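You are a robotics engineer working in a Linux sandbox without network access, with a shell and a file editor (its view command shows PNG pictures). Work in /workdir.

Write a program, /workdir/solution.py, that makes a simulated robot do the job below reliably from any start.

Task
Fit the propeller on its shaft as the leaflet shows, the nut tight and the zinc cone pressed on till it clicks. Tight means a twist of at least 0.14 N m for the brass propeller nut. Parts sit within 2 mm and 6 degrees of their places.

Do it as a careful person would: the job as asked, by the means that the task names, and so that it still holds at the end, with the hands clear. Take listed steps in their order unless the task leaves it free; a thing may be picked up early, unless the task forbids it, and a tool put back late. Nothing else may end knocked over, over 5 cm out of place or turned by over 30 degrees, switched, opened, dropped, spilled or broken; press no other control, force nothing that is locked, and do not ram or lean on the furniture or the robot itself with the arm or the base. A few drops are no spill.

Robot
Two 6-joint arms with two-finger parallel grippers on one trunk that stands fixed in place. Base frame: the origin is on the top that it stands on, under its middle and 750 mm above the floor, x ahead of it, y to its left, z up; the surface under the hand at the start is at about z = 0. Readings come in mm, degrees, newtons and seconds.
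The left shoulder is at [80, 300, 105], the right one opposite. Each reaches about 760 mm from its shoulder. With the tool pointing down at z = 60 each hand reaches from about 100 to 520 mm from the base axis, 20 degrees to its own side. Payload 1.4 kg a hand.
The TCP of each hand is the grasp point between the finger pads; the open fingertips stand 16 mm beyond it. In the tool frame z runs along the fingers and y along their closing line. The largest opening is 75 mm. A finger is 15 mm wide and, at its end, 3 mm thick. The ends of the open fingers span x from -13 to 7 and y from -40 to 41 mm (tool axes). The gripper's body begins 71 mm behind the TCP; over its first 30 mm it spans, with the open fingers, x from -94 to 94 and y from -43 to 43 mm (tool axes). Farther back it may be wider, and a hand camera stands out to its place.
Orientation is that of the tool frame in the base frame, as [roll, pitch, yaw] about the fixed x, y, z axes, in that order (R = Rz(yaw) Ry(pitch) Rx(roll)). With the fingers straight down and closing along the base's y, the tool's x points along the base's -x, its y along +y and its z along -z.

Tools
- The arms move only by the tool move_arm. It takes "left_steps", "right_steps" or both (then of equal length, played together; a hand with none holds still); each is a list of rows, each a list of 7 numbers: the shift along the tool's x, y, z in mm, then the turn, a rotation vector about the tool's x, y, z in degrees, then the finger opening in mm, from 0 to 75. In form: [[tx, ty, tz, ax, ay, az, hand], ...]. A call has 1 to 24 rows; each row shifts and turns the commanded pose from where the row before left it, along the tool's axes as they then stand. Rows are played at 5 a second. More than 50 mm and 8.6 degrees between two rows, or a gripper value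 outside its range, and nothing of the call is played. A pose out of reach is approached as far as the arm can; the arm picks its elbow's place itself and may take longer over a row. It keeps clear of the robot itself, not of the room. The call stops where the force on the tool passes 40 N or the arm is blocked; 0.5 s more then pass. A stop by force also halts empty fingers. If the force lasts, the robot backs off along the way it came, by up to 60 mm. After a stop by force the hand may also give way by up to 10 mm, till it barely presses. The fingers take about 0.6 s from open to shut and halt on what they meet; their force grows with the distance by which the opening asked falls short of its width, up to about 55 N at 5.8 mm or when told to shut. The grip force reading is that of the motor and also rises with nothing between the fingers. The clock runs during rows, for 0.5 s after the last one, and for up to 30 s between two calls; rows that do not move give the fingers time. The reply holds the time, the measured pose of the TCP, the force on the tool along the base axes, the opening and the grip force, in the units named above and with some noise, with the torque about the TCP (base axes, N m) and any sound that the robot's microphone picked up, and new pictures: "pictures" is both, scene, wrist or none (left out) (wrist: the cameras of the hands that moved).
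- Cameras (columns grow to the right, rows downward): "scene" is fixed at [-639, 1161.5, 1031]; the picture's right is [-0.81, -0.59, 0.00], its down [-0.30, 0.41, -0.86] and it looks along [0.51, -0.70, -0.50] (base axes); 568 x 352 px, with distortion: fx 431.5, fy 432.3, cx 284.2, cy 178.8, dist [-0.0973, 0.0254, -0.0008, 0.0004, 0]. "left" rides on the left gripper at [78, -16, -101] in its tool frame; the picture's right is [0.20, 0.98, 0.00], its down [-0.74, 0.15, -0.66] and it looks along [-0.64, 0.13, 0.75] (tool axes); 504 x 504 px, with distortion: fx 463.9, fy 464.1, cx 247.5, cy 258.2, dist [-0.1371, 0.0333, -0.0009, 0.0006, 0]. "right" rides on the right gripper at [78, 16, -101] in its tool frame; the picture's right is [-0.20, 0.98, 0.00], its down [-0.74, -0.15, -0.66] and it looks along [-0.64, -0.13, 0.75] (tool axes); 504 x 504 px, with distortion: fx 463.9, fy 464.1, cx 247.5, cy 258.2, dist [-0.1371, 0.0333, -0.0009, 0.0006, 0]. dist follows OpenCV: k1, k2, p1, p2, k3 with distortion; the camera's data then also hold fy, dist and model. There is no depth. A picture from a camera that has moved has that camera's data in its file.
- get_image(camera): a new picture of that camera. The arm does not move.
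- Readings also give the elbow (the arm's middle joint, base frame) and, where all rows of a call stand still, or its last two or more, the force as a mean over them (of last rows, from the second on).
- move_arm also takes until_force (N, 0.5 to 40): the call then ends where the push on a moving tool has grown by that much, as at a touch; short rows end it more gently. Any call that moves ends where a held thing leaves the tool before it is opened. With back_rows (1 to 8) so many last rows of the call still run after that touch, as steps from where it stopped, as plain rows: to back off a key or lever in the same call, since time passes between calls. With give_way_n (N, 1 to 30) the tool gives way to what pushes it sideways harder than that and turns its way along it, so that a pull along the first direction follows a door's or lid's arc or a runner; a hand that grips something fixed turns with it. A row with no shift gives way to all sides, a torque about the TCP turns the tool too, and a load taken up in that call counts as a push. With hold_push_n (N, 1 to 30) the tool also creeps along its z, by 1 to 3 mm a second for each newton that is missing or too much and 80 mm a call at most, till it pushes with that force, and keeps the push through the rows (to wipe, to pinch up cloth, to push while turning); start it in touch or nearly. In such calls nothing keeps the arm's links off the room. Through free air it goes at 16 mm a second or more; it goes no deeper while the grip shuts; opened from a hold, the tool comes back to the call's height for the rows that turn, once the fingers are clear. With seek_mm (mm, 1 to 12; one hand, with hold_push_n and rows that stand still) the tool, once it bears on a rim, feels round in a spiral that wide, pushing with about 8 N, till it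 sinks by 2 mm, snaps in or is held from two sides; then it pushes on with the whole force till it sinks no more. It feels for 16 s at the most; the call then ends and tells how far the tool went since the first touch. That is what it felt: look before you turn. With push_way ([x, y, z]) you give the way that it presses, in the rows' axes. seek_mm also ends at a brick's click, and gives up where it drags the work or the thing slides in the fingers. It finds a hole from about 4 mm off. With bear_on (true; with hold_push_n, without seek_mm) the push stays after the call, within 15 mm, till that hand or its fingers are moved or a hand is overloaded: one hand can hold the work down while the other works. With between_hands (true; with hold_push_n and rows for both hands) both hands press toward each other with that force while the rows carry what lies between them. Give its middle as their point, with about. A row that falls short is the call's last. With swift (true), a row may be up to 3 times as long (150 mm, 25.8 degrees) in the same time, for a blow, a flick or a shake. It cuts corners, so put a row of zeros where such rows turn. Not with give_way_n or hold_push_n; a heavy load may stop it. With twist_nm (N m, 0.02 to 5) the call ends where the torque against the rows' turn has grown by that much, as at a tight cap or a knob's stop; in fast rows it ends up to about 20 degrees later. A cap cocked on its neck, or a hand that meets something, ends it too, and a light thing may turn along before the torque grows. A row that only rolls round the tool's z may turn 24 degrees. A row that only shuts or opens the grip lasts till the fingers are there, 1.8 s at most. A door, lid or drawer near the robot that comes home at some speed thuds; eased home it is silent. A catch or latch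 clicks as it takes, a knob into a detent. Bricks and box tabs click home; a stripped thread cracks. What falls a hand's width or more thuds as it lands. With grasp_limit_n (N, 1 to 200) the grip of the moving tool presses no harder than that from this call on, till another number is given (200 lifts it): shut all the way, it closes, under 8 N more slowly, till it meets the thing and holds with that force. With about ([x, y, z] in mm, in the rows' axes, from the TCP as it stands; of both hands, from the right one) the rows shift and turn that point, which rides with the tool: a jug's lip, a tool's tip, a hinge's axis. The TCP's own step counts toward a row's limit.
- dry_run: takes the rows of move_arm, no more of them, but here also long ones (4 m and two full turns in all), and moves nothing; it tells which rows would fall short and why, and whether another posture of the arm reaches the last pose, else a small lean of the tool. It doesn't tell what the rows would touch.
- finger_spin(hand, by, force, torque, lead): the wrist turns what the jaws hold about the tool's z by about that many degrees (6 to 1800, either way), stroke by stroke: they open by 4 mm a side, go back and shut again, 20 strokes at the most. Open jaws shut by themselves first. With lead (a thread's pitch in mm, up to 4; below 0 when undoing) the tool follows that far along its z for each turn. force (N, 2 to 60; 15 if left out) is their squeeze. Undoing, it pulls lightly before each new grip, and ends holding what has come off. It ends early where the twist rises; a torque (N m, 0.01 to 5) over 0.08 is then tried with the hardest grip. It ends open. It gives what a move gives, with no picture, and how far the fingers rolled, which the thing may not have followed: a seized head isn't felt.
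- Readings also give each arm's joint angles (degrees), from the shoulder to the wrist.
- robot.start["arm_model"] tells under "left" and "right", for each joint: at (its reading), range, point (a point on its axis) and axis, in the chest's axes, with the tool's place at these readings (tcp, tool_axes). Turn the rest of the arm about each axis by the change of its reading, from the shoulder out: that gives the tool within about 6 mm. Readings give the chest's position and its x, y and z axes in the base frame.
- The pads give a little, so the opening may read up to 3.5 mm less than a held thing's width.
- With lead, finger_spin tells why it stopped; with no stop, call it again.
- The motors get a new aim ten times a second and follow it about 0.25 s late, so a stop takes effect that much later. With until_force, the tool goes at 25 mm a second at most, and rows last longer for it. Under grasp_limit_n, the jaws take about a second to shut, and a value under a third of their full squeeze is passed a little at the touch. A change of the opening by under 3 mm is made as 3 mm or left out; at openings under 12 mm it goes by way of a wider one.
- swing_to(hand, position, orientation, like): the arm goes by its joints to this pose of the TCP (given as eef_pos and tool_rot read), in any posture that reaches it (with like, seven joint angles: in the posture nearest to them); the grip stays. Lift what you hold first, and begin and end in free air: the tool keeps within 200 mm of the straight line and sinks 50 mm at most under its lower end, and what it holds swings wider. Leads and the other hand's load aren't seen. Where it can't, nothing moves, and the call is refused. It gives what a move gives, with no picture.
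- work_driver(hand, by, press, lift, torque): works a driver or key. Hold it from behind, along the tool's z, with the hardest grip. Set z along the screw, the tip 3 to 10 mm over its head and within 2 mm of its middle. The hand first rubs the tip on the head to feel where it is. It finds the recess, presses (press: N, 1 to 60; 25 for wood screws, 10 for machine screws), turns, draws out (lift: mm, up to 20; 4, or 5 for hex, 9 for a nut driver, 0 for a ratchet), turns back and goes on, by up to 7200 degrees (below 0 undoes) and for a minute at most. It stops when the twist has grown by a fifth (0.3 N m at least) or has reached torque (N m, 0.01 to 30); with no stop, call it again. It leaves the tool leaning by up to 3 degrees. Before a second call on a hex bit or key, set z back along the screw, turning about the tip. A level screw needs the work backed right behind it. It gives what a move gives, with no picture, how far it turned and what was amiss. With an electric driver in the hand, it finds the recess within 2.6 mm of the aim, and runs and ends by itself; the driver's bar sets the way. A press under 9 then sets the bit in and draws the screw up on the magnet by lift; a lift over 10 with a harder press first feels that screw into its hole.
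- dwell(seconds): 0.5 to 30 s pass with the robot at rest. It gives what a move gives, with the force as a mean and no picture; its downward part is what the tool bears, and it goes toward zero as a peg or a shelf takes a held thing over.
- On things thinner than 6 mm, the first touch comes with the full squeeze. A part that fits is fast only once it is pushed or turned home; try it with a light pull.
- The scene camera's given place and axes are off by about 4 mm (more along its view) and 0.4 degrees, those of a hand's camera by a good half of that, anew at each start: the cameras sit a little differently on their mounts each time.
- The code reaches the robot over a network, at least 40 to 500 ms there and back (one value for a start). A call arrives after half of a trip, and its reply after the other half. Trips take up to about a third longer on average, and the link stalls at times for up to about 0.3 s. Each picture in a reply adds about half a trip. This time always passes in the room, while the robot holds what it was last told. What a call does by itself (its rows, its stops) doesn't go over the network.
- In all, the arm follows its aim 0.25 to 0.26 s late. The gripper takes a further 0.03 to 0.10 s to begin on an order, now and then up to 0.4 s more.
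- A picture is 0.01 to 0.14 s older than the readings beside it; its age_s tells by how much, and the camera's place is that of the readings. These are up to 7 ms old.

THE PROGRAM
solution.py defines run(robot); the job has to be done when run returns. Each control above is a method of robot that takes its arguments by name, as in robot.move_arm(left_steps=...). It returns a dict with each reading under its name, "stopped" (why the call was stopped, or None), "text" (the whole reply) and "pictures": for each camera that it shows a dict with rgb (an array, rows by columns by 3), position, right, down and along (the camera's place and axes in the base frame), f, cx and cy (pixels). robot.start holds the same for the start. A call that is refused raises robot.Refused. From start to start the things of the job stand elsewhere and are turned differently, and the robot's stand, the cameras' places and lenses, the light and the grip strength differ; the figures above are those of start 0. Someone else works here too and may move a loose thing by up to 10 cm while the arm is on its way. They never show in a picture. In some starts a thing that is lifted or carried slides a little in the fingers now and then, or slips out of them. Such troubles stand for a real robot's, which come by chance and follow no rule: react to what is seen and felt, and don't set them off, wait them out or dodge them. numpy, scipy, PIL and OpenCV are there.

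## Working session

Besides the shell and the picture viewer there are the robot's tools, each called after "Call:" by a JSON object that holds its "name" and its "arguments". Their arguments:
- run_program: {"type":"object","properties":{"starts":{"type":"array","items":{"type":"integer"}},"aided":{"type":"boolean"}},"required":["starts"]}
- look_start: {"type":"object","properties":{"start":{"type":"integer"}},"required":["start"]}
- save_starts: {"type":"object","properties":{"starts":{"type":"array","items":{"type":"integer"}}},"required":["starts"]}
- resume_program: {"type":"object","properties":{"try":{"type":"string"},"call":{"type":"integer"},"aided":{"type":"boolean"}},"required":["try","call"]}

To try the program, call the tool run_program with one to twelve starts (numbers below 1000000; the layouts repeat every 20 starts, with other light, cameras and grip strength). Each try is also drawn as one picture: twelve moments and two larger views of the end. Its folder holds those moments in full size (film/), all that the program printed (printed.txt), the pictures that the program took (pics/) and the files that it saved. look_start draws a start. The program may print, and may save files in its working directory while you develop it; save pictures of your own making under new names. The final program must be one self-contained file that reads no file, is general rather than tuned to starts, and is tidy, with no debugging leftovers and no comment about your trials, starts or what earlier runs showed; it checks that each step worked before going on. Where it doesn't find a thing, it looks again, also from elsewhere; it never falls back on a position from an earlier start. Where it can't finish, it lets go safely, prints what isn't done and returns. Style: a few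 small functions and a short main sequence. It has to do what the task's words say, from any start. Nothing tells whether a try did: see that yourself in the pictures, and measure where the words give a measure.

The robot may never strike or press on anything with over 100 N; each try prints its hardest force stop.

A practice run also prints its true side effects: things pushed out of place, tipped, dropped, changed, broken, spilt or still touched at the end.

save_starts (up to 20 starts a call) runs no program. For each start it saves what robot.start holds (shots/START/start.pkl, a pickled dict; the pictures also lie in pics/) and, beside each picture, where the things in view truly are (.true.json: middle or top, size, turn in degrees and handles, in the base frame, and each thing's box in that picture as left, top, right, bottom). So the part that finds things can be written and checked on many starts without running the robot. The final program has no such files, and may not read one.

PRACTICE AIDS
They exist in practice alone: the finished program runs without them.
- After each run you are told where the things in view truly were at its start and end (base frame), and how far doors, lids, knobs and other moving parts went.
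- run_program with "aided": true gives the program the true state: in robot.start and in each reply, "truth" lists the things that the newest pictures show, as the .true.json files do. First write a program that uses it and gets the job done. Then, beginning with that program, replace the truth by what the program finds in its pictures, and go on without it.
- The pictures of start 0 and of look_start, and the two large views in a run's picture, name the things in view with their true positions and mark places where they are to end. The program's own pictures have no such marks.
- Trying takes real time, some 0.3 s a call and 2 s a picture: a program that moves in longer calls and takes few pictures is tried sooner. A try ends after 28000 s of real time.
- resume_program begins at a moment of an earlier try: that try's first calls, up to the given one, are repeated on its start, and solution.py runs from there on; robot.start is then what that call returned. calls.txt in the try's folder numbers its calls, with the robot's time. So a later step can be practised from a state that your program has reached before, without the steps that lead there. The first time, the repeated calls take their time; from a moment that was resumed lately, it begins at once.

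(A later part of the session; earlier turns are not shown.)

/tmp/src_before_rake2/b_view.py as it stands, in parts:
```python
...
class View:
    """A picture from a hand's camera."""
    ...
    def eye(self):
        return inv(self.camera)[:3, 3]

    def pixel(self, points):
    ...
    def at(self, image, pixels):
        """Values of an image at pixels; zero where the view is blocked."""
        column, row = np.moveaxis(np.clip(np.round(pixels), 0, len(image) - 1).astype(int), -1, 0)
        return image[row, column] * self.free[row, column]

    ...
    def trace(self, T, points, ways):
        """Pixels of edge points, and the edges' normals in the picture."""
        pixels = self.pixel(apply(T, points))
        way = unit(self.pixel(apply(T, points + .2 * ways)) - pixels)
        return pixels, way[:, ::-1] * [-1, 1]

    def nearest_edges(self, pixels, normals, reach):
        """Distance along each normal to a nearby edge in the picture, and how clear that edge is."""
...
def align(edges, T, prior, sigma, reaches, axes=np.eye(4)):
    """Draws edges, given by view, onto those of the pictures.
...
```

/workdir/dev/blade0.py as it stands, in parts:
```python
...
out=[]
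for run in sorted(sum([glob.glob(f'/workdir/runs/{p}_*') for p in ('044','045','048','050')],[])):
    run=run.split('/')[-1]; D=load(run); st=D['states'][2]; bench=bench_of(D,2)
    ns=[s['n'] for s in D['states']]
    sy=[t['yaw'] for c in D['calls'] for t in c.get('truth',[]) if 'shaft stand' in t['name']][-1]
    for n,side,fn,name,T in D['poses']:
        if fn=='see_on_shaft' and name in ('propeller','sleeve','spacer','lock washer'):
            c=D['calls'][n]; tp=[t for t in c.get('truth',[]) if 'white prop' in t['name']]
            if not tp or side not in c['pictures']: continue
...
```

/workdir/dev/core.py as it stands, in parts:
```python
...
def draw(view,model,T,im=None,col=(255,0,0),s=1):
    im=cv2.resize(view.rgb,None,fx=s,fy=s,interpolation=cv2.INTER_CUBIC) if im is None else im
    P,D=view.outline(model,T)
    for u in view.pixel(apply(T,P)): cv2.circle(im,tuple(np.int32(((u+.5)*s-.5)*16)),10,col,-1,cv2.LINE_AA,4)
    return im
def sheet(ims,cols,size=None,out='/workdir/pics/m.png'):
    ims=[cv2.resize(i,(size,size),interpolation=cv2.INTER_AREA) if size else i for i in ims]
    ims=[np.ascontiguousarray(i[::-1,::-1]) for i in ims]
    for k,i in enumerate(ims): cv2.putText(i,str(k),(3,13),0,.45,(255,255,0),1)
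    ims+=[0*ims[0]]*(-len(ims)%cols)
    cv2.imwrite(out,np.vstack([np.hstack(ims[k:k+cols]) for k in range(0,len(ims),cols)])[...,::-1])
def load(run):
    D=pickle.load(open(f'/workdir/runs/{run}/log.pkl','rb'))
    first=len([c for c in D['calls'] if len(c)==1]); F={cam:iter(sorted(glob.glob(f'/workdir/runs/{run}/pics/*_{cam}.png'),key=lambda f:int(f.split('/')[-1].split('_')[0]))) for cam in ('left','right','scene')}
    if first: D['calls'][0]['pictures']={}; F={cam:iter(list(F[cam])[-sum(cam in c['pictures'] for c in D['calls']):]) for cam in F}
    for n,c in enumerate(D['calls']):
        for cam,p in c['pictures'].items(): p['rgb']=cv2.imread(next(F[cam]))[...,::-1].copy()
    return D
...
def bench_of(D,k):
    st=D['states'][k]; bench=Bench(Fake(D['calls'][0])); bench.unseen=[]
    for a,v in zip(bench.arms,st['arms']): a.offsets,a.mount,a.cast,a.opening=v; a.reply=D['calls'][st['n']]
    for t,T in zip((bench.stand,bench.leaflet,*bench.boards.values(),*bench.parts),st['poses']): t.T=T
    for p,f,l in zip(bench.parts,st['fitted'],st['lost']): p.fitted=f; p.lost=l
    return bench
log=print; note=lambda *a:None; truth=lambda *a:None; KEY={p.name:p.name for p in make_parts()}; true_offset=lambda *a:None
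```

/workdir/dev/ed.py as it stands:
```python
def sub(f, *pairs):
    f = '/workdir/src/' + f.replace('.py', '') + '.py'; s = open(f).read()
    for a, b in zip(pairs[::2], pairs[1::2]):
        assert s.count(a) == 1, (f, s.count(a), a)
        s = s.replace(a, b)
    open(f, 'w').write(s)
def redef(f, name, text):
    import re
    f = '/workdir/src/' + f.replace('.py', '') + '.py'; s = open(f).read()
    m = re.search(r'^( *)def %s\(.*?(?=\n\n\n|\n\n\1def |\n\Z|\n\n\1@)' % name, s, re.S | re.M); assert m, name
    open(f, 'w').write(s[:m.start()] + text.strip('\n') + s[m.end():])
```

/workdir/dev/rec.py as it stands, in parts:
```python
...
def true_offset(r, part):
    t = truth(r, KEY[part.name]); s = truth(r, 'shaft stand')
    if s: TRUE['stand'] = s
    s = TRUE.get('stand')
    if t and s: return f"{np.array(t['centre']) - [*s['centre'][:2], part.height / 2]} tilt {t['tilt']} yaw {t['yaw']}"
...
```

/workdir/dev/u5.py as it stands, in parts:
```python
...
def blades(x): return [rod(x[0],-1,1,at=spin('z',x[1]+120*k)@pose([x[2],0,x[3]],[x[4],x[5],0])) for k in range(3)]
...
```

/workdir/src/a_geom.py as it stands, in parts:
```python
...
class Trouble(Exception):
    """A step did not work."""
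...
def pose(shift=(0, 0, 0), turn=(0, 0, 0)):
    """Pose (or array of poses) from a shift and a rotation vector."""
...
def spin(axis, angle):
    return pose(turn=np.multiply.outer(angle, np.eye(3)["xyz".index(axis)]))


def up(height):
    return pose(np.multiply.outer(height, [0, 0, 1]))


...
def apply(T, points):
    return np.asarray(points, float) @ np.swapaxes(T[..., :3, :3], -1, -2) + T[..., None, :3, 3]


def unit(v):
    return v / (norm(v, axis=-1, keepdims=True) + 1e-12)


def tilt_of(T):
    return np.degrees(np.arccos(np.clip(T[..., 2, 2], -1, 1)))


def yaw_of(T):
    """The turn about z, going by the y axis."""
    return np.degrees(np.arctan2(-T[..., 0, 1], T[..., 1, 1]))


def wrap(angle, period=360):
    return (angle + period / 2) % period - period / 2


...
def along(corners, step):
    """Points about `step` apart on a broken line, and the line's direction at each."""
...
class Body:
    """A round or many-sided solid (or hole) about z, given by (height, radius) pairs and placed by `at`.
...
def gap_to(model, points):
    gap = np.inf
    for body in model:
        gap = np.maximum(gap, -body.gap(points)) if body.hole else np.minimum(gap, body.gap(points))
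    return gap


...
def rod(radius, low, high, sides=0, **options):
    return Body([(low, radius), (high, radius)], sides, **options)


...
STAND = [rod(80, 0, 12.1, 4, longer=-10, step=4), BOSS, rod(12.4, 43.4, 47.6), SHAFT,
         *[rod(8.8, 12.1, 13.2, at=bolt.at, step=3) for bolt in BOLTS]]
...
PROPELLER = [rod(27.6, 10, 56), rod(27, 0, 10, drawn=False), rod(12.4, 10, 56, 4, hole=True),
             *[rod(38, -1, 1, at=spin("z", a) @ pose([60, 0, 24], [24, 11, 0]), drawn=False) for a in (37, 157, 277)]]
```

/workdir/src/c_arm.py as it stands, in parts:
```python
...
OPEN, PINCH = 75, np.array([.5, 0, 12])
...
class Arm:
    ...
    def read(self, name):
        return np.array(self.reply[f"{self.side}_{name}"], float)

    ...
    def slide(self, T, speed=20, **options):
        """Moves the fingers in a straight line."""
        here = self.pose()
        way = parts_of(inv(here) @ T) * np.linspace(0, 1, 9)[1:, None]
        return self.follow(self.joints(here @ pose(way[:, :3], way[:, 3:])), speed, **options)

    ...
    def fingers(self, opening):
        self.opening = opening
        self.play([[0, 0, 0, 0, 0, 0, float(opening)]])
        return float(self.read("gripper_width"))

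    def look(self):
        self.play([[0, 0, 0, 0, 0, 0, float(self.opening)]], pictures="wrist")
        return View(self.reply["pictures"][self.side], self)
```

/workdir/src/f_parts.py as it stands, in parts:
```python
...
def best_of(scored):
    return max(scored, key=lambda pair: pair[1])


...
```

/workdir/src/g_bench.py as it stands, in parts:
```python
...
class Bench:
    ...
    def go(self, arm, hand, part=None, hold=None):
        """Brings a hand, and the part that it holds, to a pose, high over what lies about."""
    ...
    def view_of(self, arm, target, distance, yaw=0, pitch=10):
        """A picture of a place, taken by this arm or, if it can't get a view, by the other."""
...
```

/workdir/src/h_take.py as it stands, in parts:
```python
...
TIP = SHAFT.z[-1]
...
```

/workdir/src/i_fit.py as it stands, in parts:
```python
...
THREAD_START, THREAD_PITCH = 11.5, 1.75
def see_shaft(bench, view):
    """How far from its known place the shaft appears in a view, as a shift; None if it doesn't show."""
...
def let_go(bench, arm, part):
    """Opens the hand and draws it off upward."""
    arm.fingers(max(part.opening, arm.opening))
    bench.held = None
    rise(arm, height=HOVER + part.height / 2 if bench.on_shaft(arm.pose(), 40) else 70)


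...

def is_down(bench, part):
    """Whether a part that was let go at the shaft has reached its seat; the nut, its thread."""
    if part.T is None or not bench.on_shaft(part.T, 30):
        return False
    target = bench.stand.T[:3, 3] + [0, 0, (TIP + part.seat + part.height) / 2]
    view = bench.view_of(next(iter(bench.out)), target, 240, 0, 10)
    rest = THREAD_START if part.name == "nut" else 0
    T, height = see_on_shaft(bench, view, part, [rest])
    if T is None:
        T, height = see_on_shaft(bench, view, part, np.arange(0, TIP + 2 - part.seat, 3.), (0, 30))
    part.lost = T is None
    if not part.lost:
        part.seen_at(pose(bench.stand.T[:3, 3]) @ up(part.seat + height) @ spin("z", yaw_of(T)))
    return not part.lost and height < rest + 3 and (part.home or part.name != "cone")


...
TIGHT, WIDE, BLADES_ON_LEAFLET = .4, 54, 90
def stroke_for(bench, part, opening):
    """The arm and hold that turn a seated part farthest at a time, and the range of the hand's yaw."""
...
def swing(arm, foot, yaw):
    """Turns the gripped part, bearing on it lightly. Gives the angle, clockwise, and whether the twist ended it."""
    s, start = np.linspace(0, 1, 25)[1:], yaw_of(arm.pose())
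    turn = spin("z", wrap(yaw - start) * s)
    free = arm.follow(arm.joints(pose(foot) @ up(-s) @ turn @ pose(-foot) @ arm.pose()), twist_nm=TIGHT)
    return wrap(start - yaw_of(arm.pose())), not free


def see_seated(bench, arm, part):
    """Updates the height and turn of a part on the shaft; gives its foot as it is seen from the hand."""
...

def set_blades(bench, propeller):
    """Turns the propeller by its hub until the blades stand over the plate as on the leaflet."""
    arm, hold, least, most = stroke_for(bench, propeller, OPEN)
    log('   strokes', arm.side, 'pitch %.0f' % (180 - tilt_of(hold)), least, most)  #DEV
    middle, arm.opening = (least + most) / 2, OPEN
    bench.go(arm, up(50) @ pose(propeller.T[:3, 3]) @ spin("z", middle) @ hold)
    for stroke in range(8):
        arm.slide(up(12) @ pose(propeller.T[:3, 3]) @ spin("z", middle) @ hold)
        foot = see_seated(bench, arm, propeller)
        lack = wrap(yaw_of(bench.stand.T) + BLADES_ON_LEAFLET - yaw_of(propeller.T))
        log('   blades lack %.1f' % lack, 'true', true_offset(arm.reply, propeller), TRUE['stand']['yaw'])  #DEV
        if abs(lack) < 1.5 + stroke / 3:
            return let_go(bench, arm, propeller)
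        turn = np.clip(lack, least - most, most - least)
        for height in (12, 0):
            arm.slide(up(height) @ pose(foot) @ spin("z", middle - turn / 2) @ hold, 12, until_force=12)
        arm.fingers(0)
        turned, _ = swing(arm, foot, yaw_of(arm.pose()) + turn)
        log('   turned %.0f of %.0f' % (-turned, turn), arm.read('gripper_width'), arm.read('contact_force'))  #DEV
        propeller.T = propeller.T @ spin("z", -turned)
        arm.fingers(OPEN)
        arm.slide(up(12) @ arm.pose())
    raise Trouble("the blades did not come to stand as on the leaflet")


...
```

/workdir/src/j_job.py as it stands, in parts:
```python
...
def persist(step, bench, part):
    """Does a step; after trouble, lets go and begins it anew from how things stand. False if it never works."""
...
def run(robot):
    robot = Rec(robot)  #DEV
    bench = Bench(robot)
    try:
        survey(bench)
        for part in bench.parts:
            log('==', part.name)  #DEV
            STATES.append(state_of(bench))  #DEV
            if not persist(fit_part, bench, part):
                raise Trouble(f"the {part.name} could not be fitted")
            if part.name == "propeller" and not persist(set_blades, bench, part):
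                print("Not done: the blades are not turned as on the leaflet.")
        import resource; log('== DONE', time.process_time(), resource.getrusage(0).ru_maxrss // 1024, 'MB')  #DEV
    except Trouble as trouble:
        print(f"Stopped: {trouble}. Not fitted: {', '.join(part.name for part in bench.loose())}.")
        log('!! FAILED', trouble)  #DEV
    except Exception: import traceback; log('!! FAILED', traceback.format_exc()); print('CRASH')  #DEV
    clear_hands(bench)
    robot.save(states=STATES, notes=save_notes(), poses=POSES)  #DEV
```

```bash
cd /workdir; cat > dev/blade1.py <<'E'
exec(open('/workdir/dev/core.py').read())
O=pickle.load(open('/workdir/dev/blades.pkl','rb'))
for o in O:
    v=View.__new__(View); v.__dict__.update(o['view']); o['v']=v
    flip=180*(abs(wrap(yaw_of(o['stand'])-o['sy']))>90)
    o['S']=pose(o['foot']-[0,0,59])@spin('z',yaw_of(o['stand'])+flip)
    o['P']=o['S']@up(59)@spin('z',o['ty']-o['sy']+90)
if __name__=='__main__':
    model=[Body(np.c_[b.z,b.r],b.sides,b.hole,b.at) for b in PROPELLER]
    sel=[o for o in O if o['name']=='sleeve'][::2][:8]
    sheet([draw(o['v'],STAND,o['S'],draw(o['v'],model,o['P']),(0,255,0)) for o in sel],4,385)
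E
python3 dev/blade1.py
```

```text
(no output)
```

View /workdir/pics/m.png

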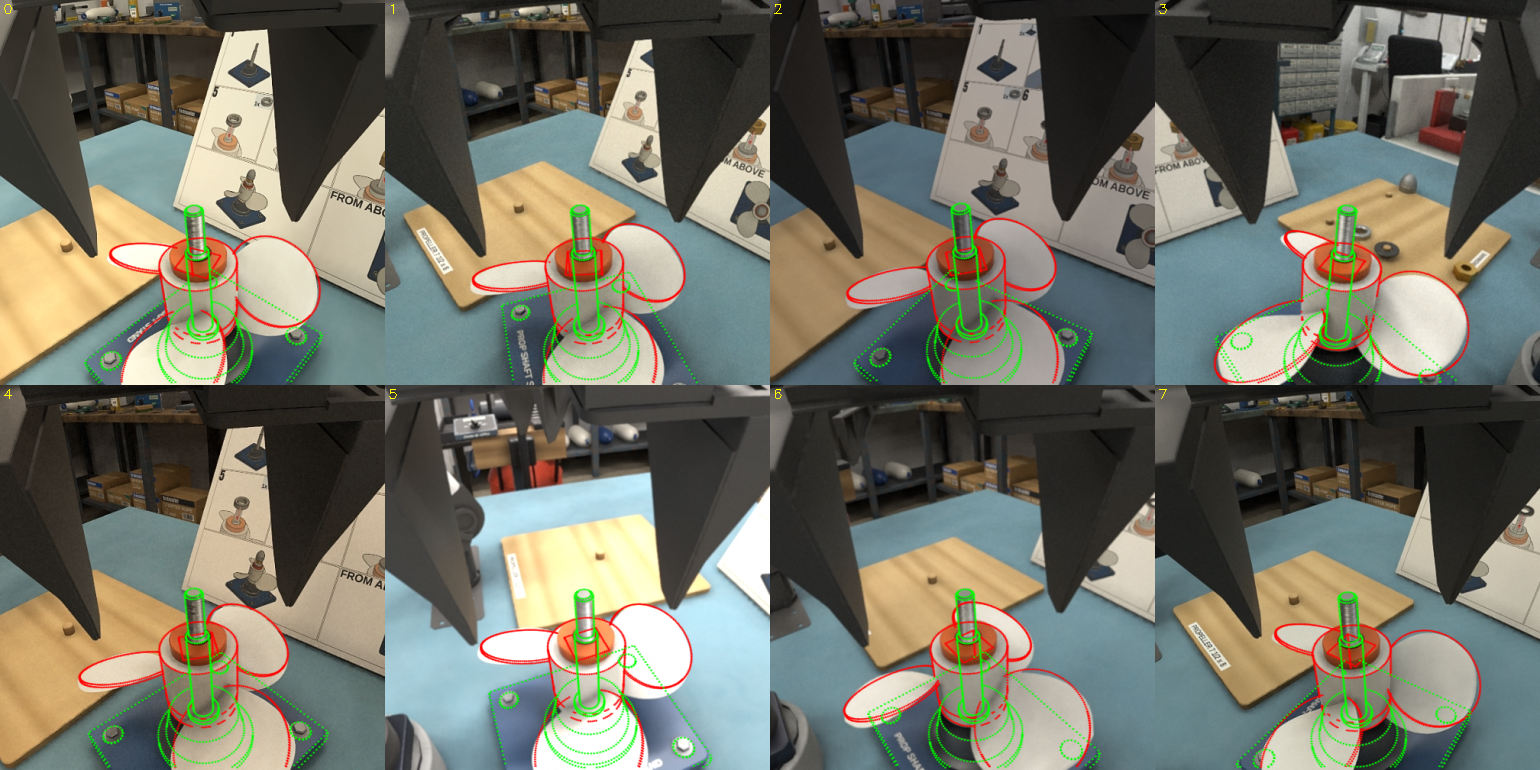

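```bash
cd /workdir; cat > dev/blade2.py <<'E'
__name__='x'; exec(open('/workdir/dev/blade1.py').read())
V=[o for o in O if o['name']!='propeller' or True]
def curve(C,n=90):
    t=np.arange(n)*2*np.pi/n; K=(len(C)-1)//2
    B=np.stack([np.ones(n)]+[f(k*t) for k in range(1,K+1) for f in (np.cos,np.sin)],1)
    dB=np.stack([np.zeros(n)]+[g for k in range(1,K+1) for g in (-k*np.sin(k*t),k*np.cos(k*t))],1)
    return B@C, unit(dB@C)
A=pose([60,0,24],[24,11,0]); C=np.array([A[:3,3],38*A[:3,0],38*A[:3,1]])
hub=[rod(27.6,0,56),rod(20,56,65),rod(8,0,101)]
def edges(C,x):
    P,D=curve(C); R=spin('z',np.array([37,157,277])+x)
    return apply(R,P).reshape(-1,3), apply(R,D).reshape(-1,3)
def run(C,iters,reaches):
    X=np.zeros((len(V),6))
    for reach in reaches:
        obs=[]
        for i,o in enumerate(V):
            v=o['v']; T=o['P']@pose(X[i,:3],X[i,3:]); P,D=edges(C,0); eye=apply(inv(T),[v.eye()])[0]
            seen=(gap_to(hub,P[:,None]+unit(eye-P)[:,None]*np.geomspace(.7,200,36)[:,None]).min(1)>1.5)
            px,nr=v.trace(T,P,D); seen&=v.at(v.free,px)>0
            d,cl=v.nearest_edges(px[seen],nr[seen],reach)
            obs.append((np.flatnonzero(seen),px[seen]+d[:,None]*nr[seen],nr[seen],cl))
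        def res(c):
            Cc=c.reshape(-1,3); P,_=edges(Cc,0)
            return np.concatenate([np.sqrt(cl)*((o['v'].pixel(apply(o['P']@pose(x[:3],x[3:]),P[k]))-q)*nr).sum(1) for o,x,(k,q,nr,cl) in zip(V,X,obs)]+[.3*(c-C.ravel())])
        C=least_squares(res,C.ravel(),loss='cauchy',f_scale=max(reach/4,.7),max_nfev=8).x.reshape(-1,3)
        P,_=edges(C,0); rs=[]
        for i,(o,(k,q,nr,cl)) in enumerate(zip(V,obs)):
            f=lambda x:np.r_[np.sqrt(cl)*((o['v'].pixel(apply(o['P']@pose(x[:3],x[3:]),P[k]))-q)*nr).sum(1),3*x/[1,1,1,.5,.5,1]]
            s=least_squares(f,X[i],loss='cauchy',f_scale=max(reach/4,.7),max_nfev=8); X[i]=s.x; rs.append(np.mean(np.abs(s.fun[:-6])<1))
        print(reach,'inliers %.2f'%np.mean(rs),'X mean',X.mean(0),'sd',X.std(0),flush=True)
    return C,X
C1,X1=run(C,0,(14,10,8,5,3,3)); print(repr(C1))
C2,X2=run(np.vstack([C1,np.zeros((2,3))]),0,(8,5,3,3)); print(repr(C2))
pickle.dump((C1,X1,C2,X2),open('/workdir/dev/blade_fit.pkl','wb'))
ims=[]
for i in [i for i,o in enumerate(V) if o['name']=='sleeve'][::2][:8]:
    o=V[i]; im=o['v'].rgb.copy()
    for C,X,col in ((C1,X1,(255,0,0)),(C2,X2,(0,200,0))):
        for u in o['v'].pixel(apply(o['P']@pose(X[i,:3],X[i,3:]),edges(C,0)[0])): cv2.circle(im,tuple(np.int32(u*16)),10,col,-1,cv2.LINE_AA,4)
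    ims.append(im)
sheet(ims,4,385)
E
time python3 dev/blade2.py
```

```text
14 inliers 0.42 X mean [-0.18 -0.19 -0.01  0.09  0.12  0.09] sd [1.02 1.22 0.72 0.54 0.67 0.54]
10 inliers 0.60 X mean [-0.13 -0.22 -0.02  0.16  0.03 -0.09] sd [0.82 0.9  0.86 0.77 0.82 0.59]
8 inliers 0.69 X mean [-0.23 -0.25 -0.1   0.18 -0.02 -0.14] sd [1.09 1.07 1.19 1.   1.02 0.76]
5 inliers 0.83 X mean [-0.28 -0.28 -0.09  0.21 -0.04 -0.15] sd [1.15 1.23 1.37 1.05 1.07 0.78]
3 inliers 0.92 X mean [-0.31 -0.26 -0.07  0.19 -0.05 -0.17] sd [1.2  1.25 1.4  1.06 1.09 0.79]
3 inliers 0.92 X mean [-0.33 -0.26 -0.07  0.19 -0.05 -0.18] sd [1.24 1.28 1.44 1.07 1.1  0.82]
array([[ 61.08,  -0.59,  20.98],
       [ 38.18,  71.19,  25.94],
       [-71.06,  34.29,  29.2 ]])
8 inliers 0.69 X mean [-0.02 -0.01 -0.02  0.01 -0.02 -0.01] sd [0.44 0.4  0.46 0.22 0.42 0.29]
5 inliers 0.83 X mean [-0.03 -0.02  0.03  0.02 -0.02  0.  ] sd [0.56 0.49 0.63 0.29 0.55 0.32]
3 inliers 0.93 X mean [-0.05 -0.03  0.06  0.03 -0.03 -0.01] sd [0.63 0.61 0.75 0.32 0.61 0.36]
3 inliers 0.93 X mean [-0.04 -0.04  0.08  0.03 -0.04 -0.01] sd [0.57 0.69 0.8  0.34 0.63 0.4 ]
array([[ 60.9 ,  -0.36,  21.02],
       [ 37.33,  71.35,  26.22],
       [-71.14,  34.15,  29.74],
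       [ -0.34,  -0.27,  -0.09],
       [  0.24,  -0.36,  -0.66]])
real	0m19.766s
user	0m18.777s
sys	0m0.671s
```

View /workdir/pics/m.png

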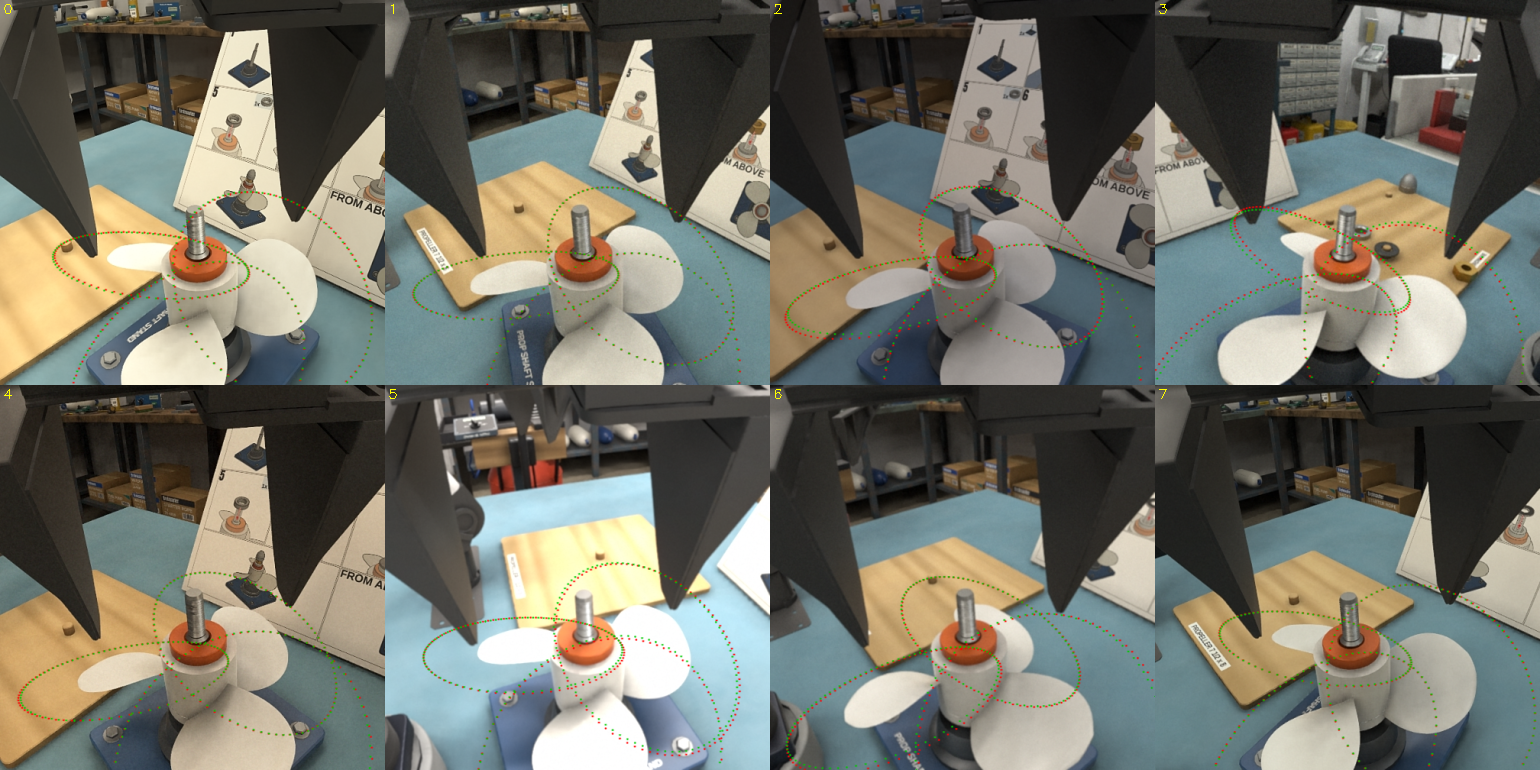

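```bash
cd /workdir; sed -i 's/+\[.3\*(c-C.ravel())\])/+[.3*(c-C.ravel()),30*((curve(Cc)[0]-curve(C)[0])*curve(C)[1]).sum(1).mean()[None]*10])/' dev/blade2.py; time python3 dev/blade2.py
```

```text
14 inliers 0.42 X mean [-0.1   0.07 -0.44  0.08  0.03 -0.  ] sd [1.32 1.34 1.12 0.52 0.82 0.57]
10 inliers 0.50 X mean [-0.08  0.12 -0.41  0.15  0.03  0.04] sd [1.13 1.2  1.07 0.69 0.98 0.63]
8 inliers 0.55 X mean [-0.07  0.14 -0.4   0.18 -0.    0.05] sd [1.06 1.07 1.08 0.76 1.03 0.62]
5 inliers 0.64 X mean [-0.09  0.16 -0.41  0.2  -0.02  0.04] sd [1.06 1.04 1.12 0.79 1.07 0.62]
3 inliers 0.76 X mean [-0.08  0.16 -0.44  0.23 -0.02  0.03] sd [1.04 0.99 1.13 0.84 1.1  0.64]
3 inliers 0.77 X mean [-0.07  0.15 -0.43  0.24 -0.02  0.02] sd [1.03 0.97 1.1  0.85 1.1  0.66]
array([[60.22, -0.57, 23.39],
       [36.58,  3.4 , -5.68],
       [ 3.34, 37.37, 12.99]])
8 inliers 0.80 X mean [-0.04  0.1  -0.17  0.01 -0.    0.03] sd [0.38 0.44 0.6  0.16 0.2  0.44]
5 inliers 0.86 X mean [-0.08  0.09 -0.13  0.01  0.02  0.04] sd [0.38 0.41 0.57 0.12 0.18 0.44]
3 inliers 0.89 X mean [-0.1   0.1  -0.12  0.01  0.02  0.05] sd [0.38 0.43 0.61 0.12 0.16 0.44]
3 inliers 0.90 X mean [-0.1   0.08 -0.11  0.    0.02  0.05] sd [0.37 0.41 0.58 0.12 0.15 0.45]
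array([[54.34, -5.55, 21.11],
       [36.96,  4.34, -4.5 ],
       [ 5.22, 36.06, 15.96],
       [ 2.7 , -5.08,  0.13],
       [ 5.17,  5.8 , -1.91]])
real	0m21.747s
user	0m21.765s
sys	0m0.711s
```

View /workdir/pics/m.png

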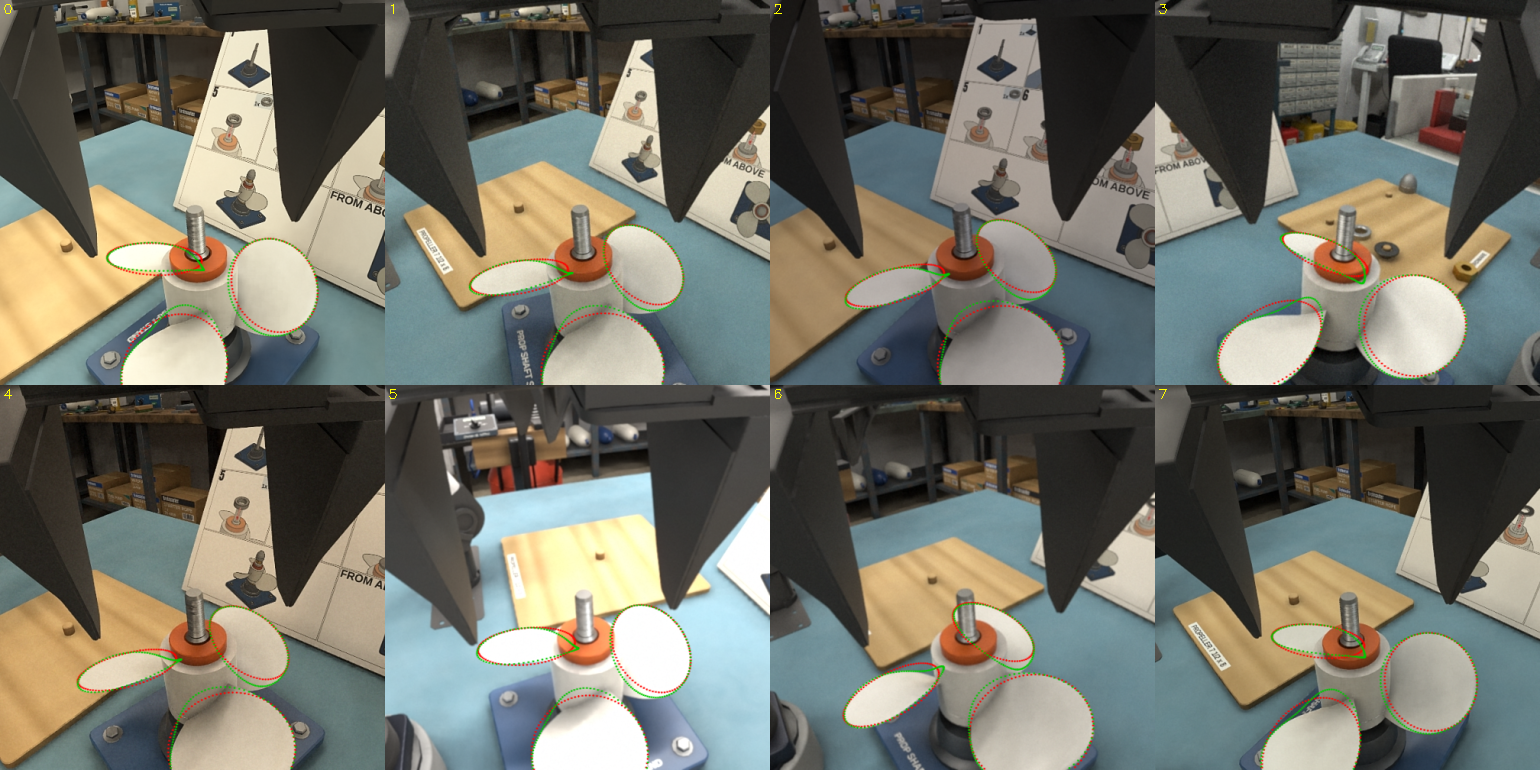

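```bash
cd /workdir; sed 's/px,nr=v.trace(T,P,D); seen&=/seen\&=np.hypot(P[:,0],P[:,1])>42; px,nr=v.trace(T,P,D); seen\&=/; s/(8,5,3,3))/(8,5,3,3,2,2))/' dev/blade2.py > dev/blade3.py; python3 dev/blade3.py | tail -7
cat > dev/blade4.py <<'E'
__name__='x'; exec(open('/workdir/dev/blade1.py').read())
C=np.round(pickle.load(open('/workdir/dev/blade_fit.pkl','rb'))[2],1); print(C.tolist())
t=np.radians(np.arange(-180,181,5)); B=np.c_[t*0+1,np.cos(t),np.sin(t),np.cos(2*t),np.sin(2*t)]; R=B@C
ok=np.hypot(R[:,0],R[:,1])>43; print(np.degrees(t[ok][[0,-1]])); R=R[ok]
BL=[np.vstack(v) for v in zip(*[along(apply(spin('z',a),R),2) for a in (37,157,277)])]
rng=np.random.default_rng(0); res={}
for o in O:
    v=o['v']; y=yaw_of(o['P']); d=rng.uniform(-12,12)
    fits=[align({v:BL},T,T,(1,1,1,.5,.5,6),(8,5,3,2))[:2] for T in pose(o['foot'])@spin('z',y+d+np.arange(-15,16,5))]
    T,s=best_of(fits); dist=norm(v.eye()-o['foot'])
    wrong=max([sc for U,sc in fits if abs(wrap(yaw_of(U)-yaw_of(T)))>3],default=0)
    res.setdefault('near' if dist<230 else 'far',[]).append((wrap(yaw_of(T)-y),s,wrong,dist))
for k,r in res.items():
    r=np.array(r); print(k,len(r),'err mean %.2f sd %.2f max %.2f'%(r[:,0].mean(),r[:,0].std(),abs(r[:,0]).max()),'score min %.2f mean %.2f'%(r[:,1].min(),r[:,1].mean()),'wrong max %.2f'%r[:,2].max(), 'dist',r[:,3].min(),r[:,3].max())
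    if k=='near': print(r)
E
python3 dev/blade4.py
```

```text
2 inliers 0.95 X mean [-0.1   0.06 -0.06 -0.01  0.01  0.07] sd [0.39 0.37 0.52 0.15 0.18 0.46]
2 inliers 0.94 X mean [-0.09  0.07 -0.06 -0.    0.01  0.07] sd [0.39 0.37 0.52 0.14 0.18 0.46]
array([[ 51.86, -10.34,  20.35],
       [ 36.67,   7.2 ,  -5.17],
       [  6.88,  35.31,  16.17],
       [  2.64, -10.32,  -0.49],
       [  8.63,   6.33,  -1.89]])
[[51.9, -10.3, 20.4], [36.7, 7.2, -5.2], [6.9, 35.3, 16.2], [2.6, -10.3, -0.5], [8.6, 6.3, -1.9]]
[-145.  110.]
far 68 err mean 0.08 sd 0.44 max 0.95 score min 0.55 mean 0.64 wrong max 0.29 dist 287.63903267173424 302.75605133585435
near 19 err mean 0.16 sd 0.52 max 0.98 score min 0.18 mean 0.30 wrong max 0.12 dist 170.67665334202823 187.54108836077754
[[ -0.34   0.26   0.06 175.96]
 [ -0.19   0.42   0.08 178.92]
 [  0.1    0.21   0.07 177.52]
 [  0.55   0.42   0.05 178.55]
 [ -0.45   0.23   0.1  170.68]
 [  0.25   0.24   0.08 172.09]
 [ -0.6    0.24   0.05 177.8 ]
 [ -0.75   0.43   0.06 179.3 ]
 [  0.77   0.18   0.06 174.41]
 [  0.77   0.19   0.08 175.86]
 [  0.5    0.39   0.07 175.91]
 [  0.     0.38   0.07 186.77]
 [  0.04   0.32   0.08 187.54]
 [ -0.39   0.31   0.08 186.44]
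 [  0.3    0.34   0.12 176.04]
 [ -0.05   0.25   0.1  176.3 ]
 [  0.93   0.23   0.03 172.14]
 [  0.98   0.24   0.05 173.12]
 [  0.61   0.39   0.08 175.18]]
```

```bash
cd /workdir; python3 - <<'E'
exec(open('/workdir/dev/ed.py').read())
sub('a_geom', "for a in (37, 157, 277)]]\n", """for a in (37, 157, 277)]]
SWEEP = np.radians(np.arange(-140, 111, 5))
RIM = [51.9, -10.3, 20.4] + np.c_[np.cos(SWEEP), np.sin(SWEEP), np.cos(2 * SWEEP), np.sin(2 * SWEEP)] @ [
    [36.7, 7.2, -5.2], [6.9, 35.3, 16.2], [2.6, -10.3, -.5], [8.6, 6.3, -1.9]]
BLADE_RIMS = [np.vstack(v) for v in zip(*[along(apply(spin("z", a), RIM), 2) for a in (37, 157, 277)])]
""")
sub('i_fit', '''def is_down(bench, part):''', '''def shaft_view(bench, part):
    """A picture of the shaft and of a part's place on it."""
    target = bench.stand.T[:3, 3] + [0, 0, (TIP + part.seat + part.height) / 2]
    return bench.view_of(next(iter(bench.out)), target, 240, 0, 10)


def is_down(bench, part):''', '''    target = bench.stand.T[:3, 3] + [0, 0, (TIP + part.seat + part.height) / 2]
    view = bench.view_of(next(iter(bench.out)), target, 240, 0, 10)
    rest = THREAD_START if part.name == "nut" else 0
''', '''    view, rest = shaft_view(bench, part), THREAD_START if part.name == "nut" else 0
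''')
redef('i_fit', 'set_blades', '''
def blades_lack(bench, view):
    """Finds the blades by their rims; gives the turn that they lack to stand over the plate as on the leaflet."""
    propeller, shift, fits = bench.parts[1], see_shaft(bench, view), []
    for T in pose([0, 0, 0] if shift is None else shift) @ propeller.T @ spin("z", np.arange(-55, 61, 5)):
        shown = view.at(view.free, view.pixel(apply(T, BLADE_RIMS[0]))) > 0
        fits.append(align({view: [v[shown] for v in BLADE_RIMS]}, T, T, (2, 2, 2, .5, .5, 6), (8, 5, 3, 2))[:2])
    T, score = best_of(fits)
    log('   blades score %.2f' % score, 'yaw %.1f' % yaw_of(T), 'wrong %.2f' % max(s for U, s in fits if abs(wrap(yaw_of(U) - yaw_of(T), 120)) > 4), 'true', true_offset(view.arm.reply, propeller))  #DEV
    if score < .3:
        raise Trouble("the blades are not seen")
    propeller.T = pose(propeller.T[:3, 3]) @ spin("z", yaw_of(T))
    return wrap(yaw_of(bench.stand.T) + BLADES_ON_LEAFLET - yaw_of(T))


def set_blades(bench, top):
    """Turns the propeller by its hub until the blades stand as on the leaflet; `top` is the part put on last."""
    if abs(blades_lack(bench, shaft_view(bench, top))) < 2.5:
        return
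    propeller = bench.parts[1]
    arm, hold, least, most = stroke_for(bench, propeller, OPEN)
    log('   strokes', arm.side, 'pitch %.0f' % (180 - tilt_of(hold)), least, most)  #DEV
    middle, arm.opening = (least + most) / 2, OPEN
    bench.go(arm, up(50) @ pose(propeller.T[:3, 3]) @ spin("z", middle) @ hold)
    for stroke in range(8):
        arm.slide(up(12) @ pose(propeller.T[:3, 3]) @ spin("z", middle) @ hold)
        foot = see_seated(bench, arm, top) - [0, 0, top.seat - propeller.seat]
        lack = blades_lack(bench, arm.look())
        log('   blades lack %.1f' % lack, 'true', true_offset(arm.reply, propeller), TRUE['stand']['yaw'])  #DEV
        if abs(lack) < 1.5 + stroke / 3:
            return let_go(bench, arm, propeller)
        turn = np.clip(lack, least - most, most - least)
        for height in (12, 0):
            arm.slide(up(height) @ pose(foot) @ spin("z", middle - turn / 2) @ hold, 12, until_force=12)
        arm.fingers(0)
        turned, _ = swing(arm, foot, yaw_of(arm.pose()) + turn)
        log('   turned %.0f of %.0f' % (-turned, turn), arm.read('gripper_width'), arm.read('contact_force'))  #DEV
        propeller.T = propeller.T @ spin("z", -turned)
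        arm.fingers(OPEN)
        arm.slide(up(12) @ arm.pose())
    raise Trouble("the blades did not come to stand as on the leaflet")
''')
sub('j_job', 'if part.name == "propeller" and not persist(set_blades', 'if part in bench.parts[1:5] and not persist(set_blades')
E
cat > dev/blade5.py <<'E'
exec(open('/workdir/dev/core.py').read())
L=[]; log=lambda *a: L.append(a)
rng=np.random.default_rng(0); res={}
for run in sorted(sum([glob.glob(f'/workdir/runs/{p}_*') for p in ('044','045','048','050')],[])):
    run=run.split('/')[-1]; D=load(run)
    sy=[t['yaw'] for c in D['calls'] for t in c.get('truth',[]) if 'shaft stand' in t['name']][-1]
    for n,side,fn,name,T in D['poses']:
        names=['','propeller','sleeve','spacer','lock washer']
        if fn=='see_on_shaft' and name in names:
            c=D['calls'][n]; tp=[t for t in c.get('truth',[]) if 'white prop' in t['name']]
            if not tp or side not in c['pictures']: continue
            bench=bench_of(D,names.index(name)+1); part=bench.parts[names.index(name)]
            if abs(T[2,3]-part.seat)>4: continue
            arm=bench.left if side=='left' else bench.right; arm.reply=c; v=View(c['pictures'][side],arm)
            y=yaw_of(bench.stand.T)+180*(abs(wrap(yaw_of(bench.stand.T)-sy))>90)+tp[0]['yaw']-sy+90
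            P=bench.parts[1]; near=norm(v.eye()-P.T[:3,3])<230
            P.T=pose(P.T[:3,3])@spin('z',y+rng.uniform(-12,12)*(1 if near else 4)); t=time.time()
            try: blades_lack(bench,v)
            except Trouble as e: print(run,n,e)
            l=L[-1]; res.setdefault('near' if near else 'far',[]).append((wrap(yaw_of(P.T)-y),float(l[0].split()[-1]),float(l[2].split()[-1]),time.time()-t))
for k,r in res.items():
    r=np.array(r); print(k,len(r),'err mean %.2f sd %.2f max %.2f'%(r[:,0].mean(),r[:,0].std(),abs(r[:,0]).max()),'score min %.2f mean %.2f'%(r[:,1].min(),r[:,1].mean()),'wrong max %.2f'%r[:,2].max(), 'time',r[:,3].max())
    if k=='near': print(r)
E
python3 dev/blade5.py
```

```text
far 68 err mean 0.08 sd 0.44 max 0.96 score min 0.69 mean 0.75 wrong max 0.35 time 1.5836851596832275
near 19 err mean 0.16 sd 0.53 max 0.99 score min 0.39 mean 0.55 wrong max 0.19 time 0.9639718532562256
[[-0.35  0.49  0.19  0.78]
 [-0.17  0.7   0.17  0.74]
 [ 0.09  0.44  0.17  0.67]
 [ 0.56  0.71  0.19  0.96]
 [-0.35  0.48  0.19  0.94]
 [ 0.25  0.48  0.15  0.48]
 [-0.84  0.47  0.11  0.27]
 [-0.74  0.72  0.14  0.25]
 [ 0.79  0.39  0.17  0.54]
 [ 0.77  0.4   0.15  0.26]
 [ 0.55  0.64  0.19  0.28]
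 [ 0.    0.67  0.11  0.6 ]
 [ 0.04  0.57  0.16  0.3 ]
 [-0.39  0.55  0.15  0.61]
 [ 0.33  0.6   0.19  0.72]
 [-0.06  0.47  0.18  0.58]
 [ 0.92  0.48  0.14  0.32]
 [ 0.99  0.51  0.13  0.5 ]
 [ 0.62  0.59  0.15  0.51]]
```

```bash
cd /workdir; python3 - <<'E'
exec(open('/workdir/dev/ed.py').read())
sub('i_fit','''def set_blades(bench, top):
    """Turns the propeller by its hub until the blades stand as on the leaflet; `top` is the part put on last."""
''','''def set_blades(bench, propeller):
    """Turns the propeller by its hub until the blades stand as on the leaflet."""
    top = [part for part in bench.parts if part.fitted][-1]
''','''        return
    propeller = bench.parts[1]
''','''        return
''','score < .3:\n        raise Trouble("the blades','score < .27:\n        raise Trouble("the blades')
sub('j_job','persist(set_blades, bench, part)','persist(set_blades, bench, bench.parts[1])')
E
cat dev/x_res.py; sed -n '/^def run/,$p' src/j_job.py
```

```text
def run(robot):
    STATE = STARTS[min(STARTS, key=lambda t: abs(t - robot.start['t']))]
    robot = Rec(robot)
    bench = restore(robot, STATE); k = STATE['k']
    if STATE['drop']:
        arm = getattr(bench, STATE['drop']); bench.out = {arm}; arm.opening = 60
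        part = bench.parts[k]; part.T, part.lost = pose(arm.pose()[:3, 3]), True
    try:
        for part in bench.parts[k:k + STATE['count']]:
            log('==', part.name); STATES.append(state_of(bench))
            if not persist(fit_part, bench, part): raise Trouble('failed')
            if part.name == 'propeller': persist(set_blades, bench, part)
        log('== DONE', time.process_time())
    except (Trouble, robot.Refused) as trouble: log('!! FAILED', trouble); print('FAILED')
    except Exception: import traceback; log('!! FAILED', traceback.format_exc()); print('CRASH')
    clear_hands(bench)
    robot.save(states=STATES, notes=save_notes(), poses=POSES)
ATTEMPTS = 4
def run(robot):
    robot = Rec(robot)  #DEV
    bench = Bench(robot)
    try:
        survey(bench)
        for part in bench.parts:
            log('==', part.name)  #DEV
            STATES.append(state_of(bench))  #DEV
            if not persist(fit_part, bench, part):
                raise Trouble(f"the {part.name} could not be fitted")
            if part in bench.parts[1:5] and not persist(set_blades, bench, bench.parts[1]):
                print("Not done: the blades are not turned as on the leaflet.")
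        import resource; log('== DONE', time.process_time(), resource.getrusage(0).ru_maxrss // 1024, 'MB')  #DEV
    except Trouble as trouble:
        print(f"Stopped: {trouble}. Not fitted: {', '.join(part.name for part in bench.loose())}.")
        log('!! FAILED', trouble)  #DEV
    except Exception: import traceback; log('!! FAILED', traceback.format_exc()); print('CRASH')  #DEV
    clear_hands(bench)
    robot.save(states=STATES, notes=save_notes(), poses=POSES)  #DEV
```

```bash
cd /workdir; grep -n "score 0.09\|score 0.22" -B1 runs/050_start141/log.txt | grep pictures | cut -c1-60; python3 dev/see.py 050_start141 $(grep "score 0.09\|score 0.22" -B4 runs/050_start141/log.txt | grep pictures | sed 's/^ *#\([0-9]*\).*/\1/' | paste -sd,) 500 100,150,400,450
```

```text
245-  #171 t337.1 r n1 d[0. 0. 0. 0. 0. 0.] w46 {'pictures':
264-  #182 t351.2 r n1 d[0. 0. 0. 0. 0. 0.] w46 {'pictures':
283-  #193 t365.5 r n1 d[0. 0. 0. 0. 0. 0.] w46 {'pictures':
```

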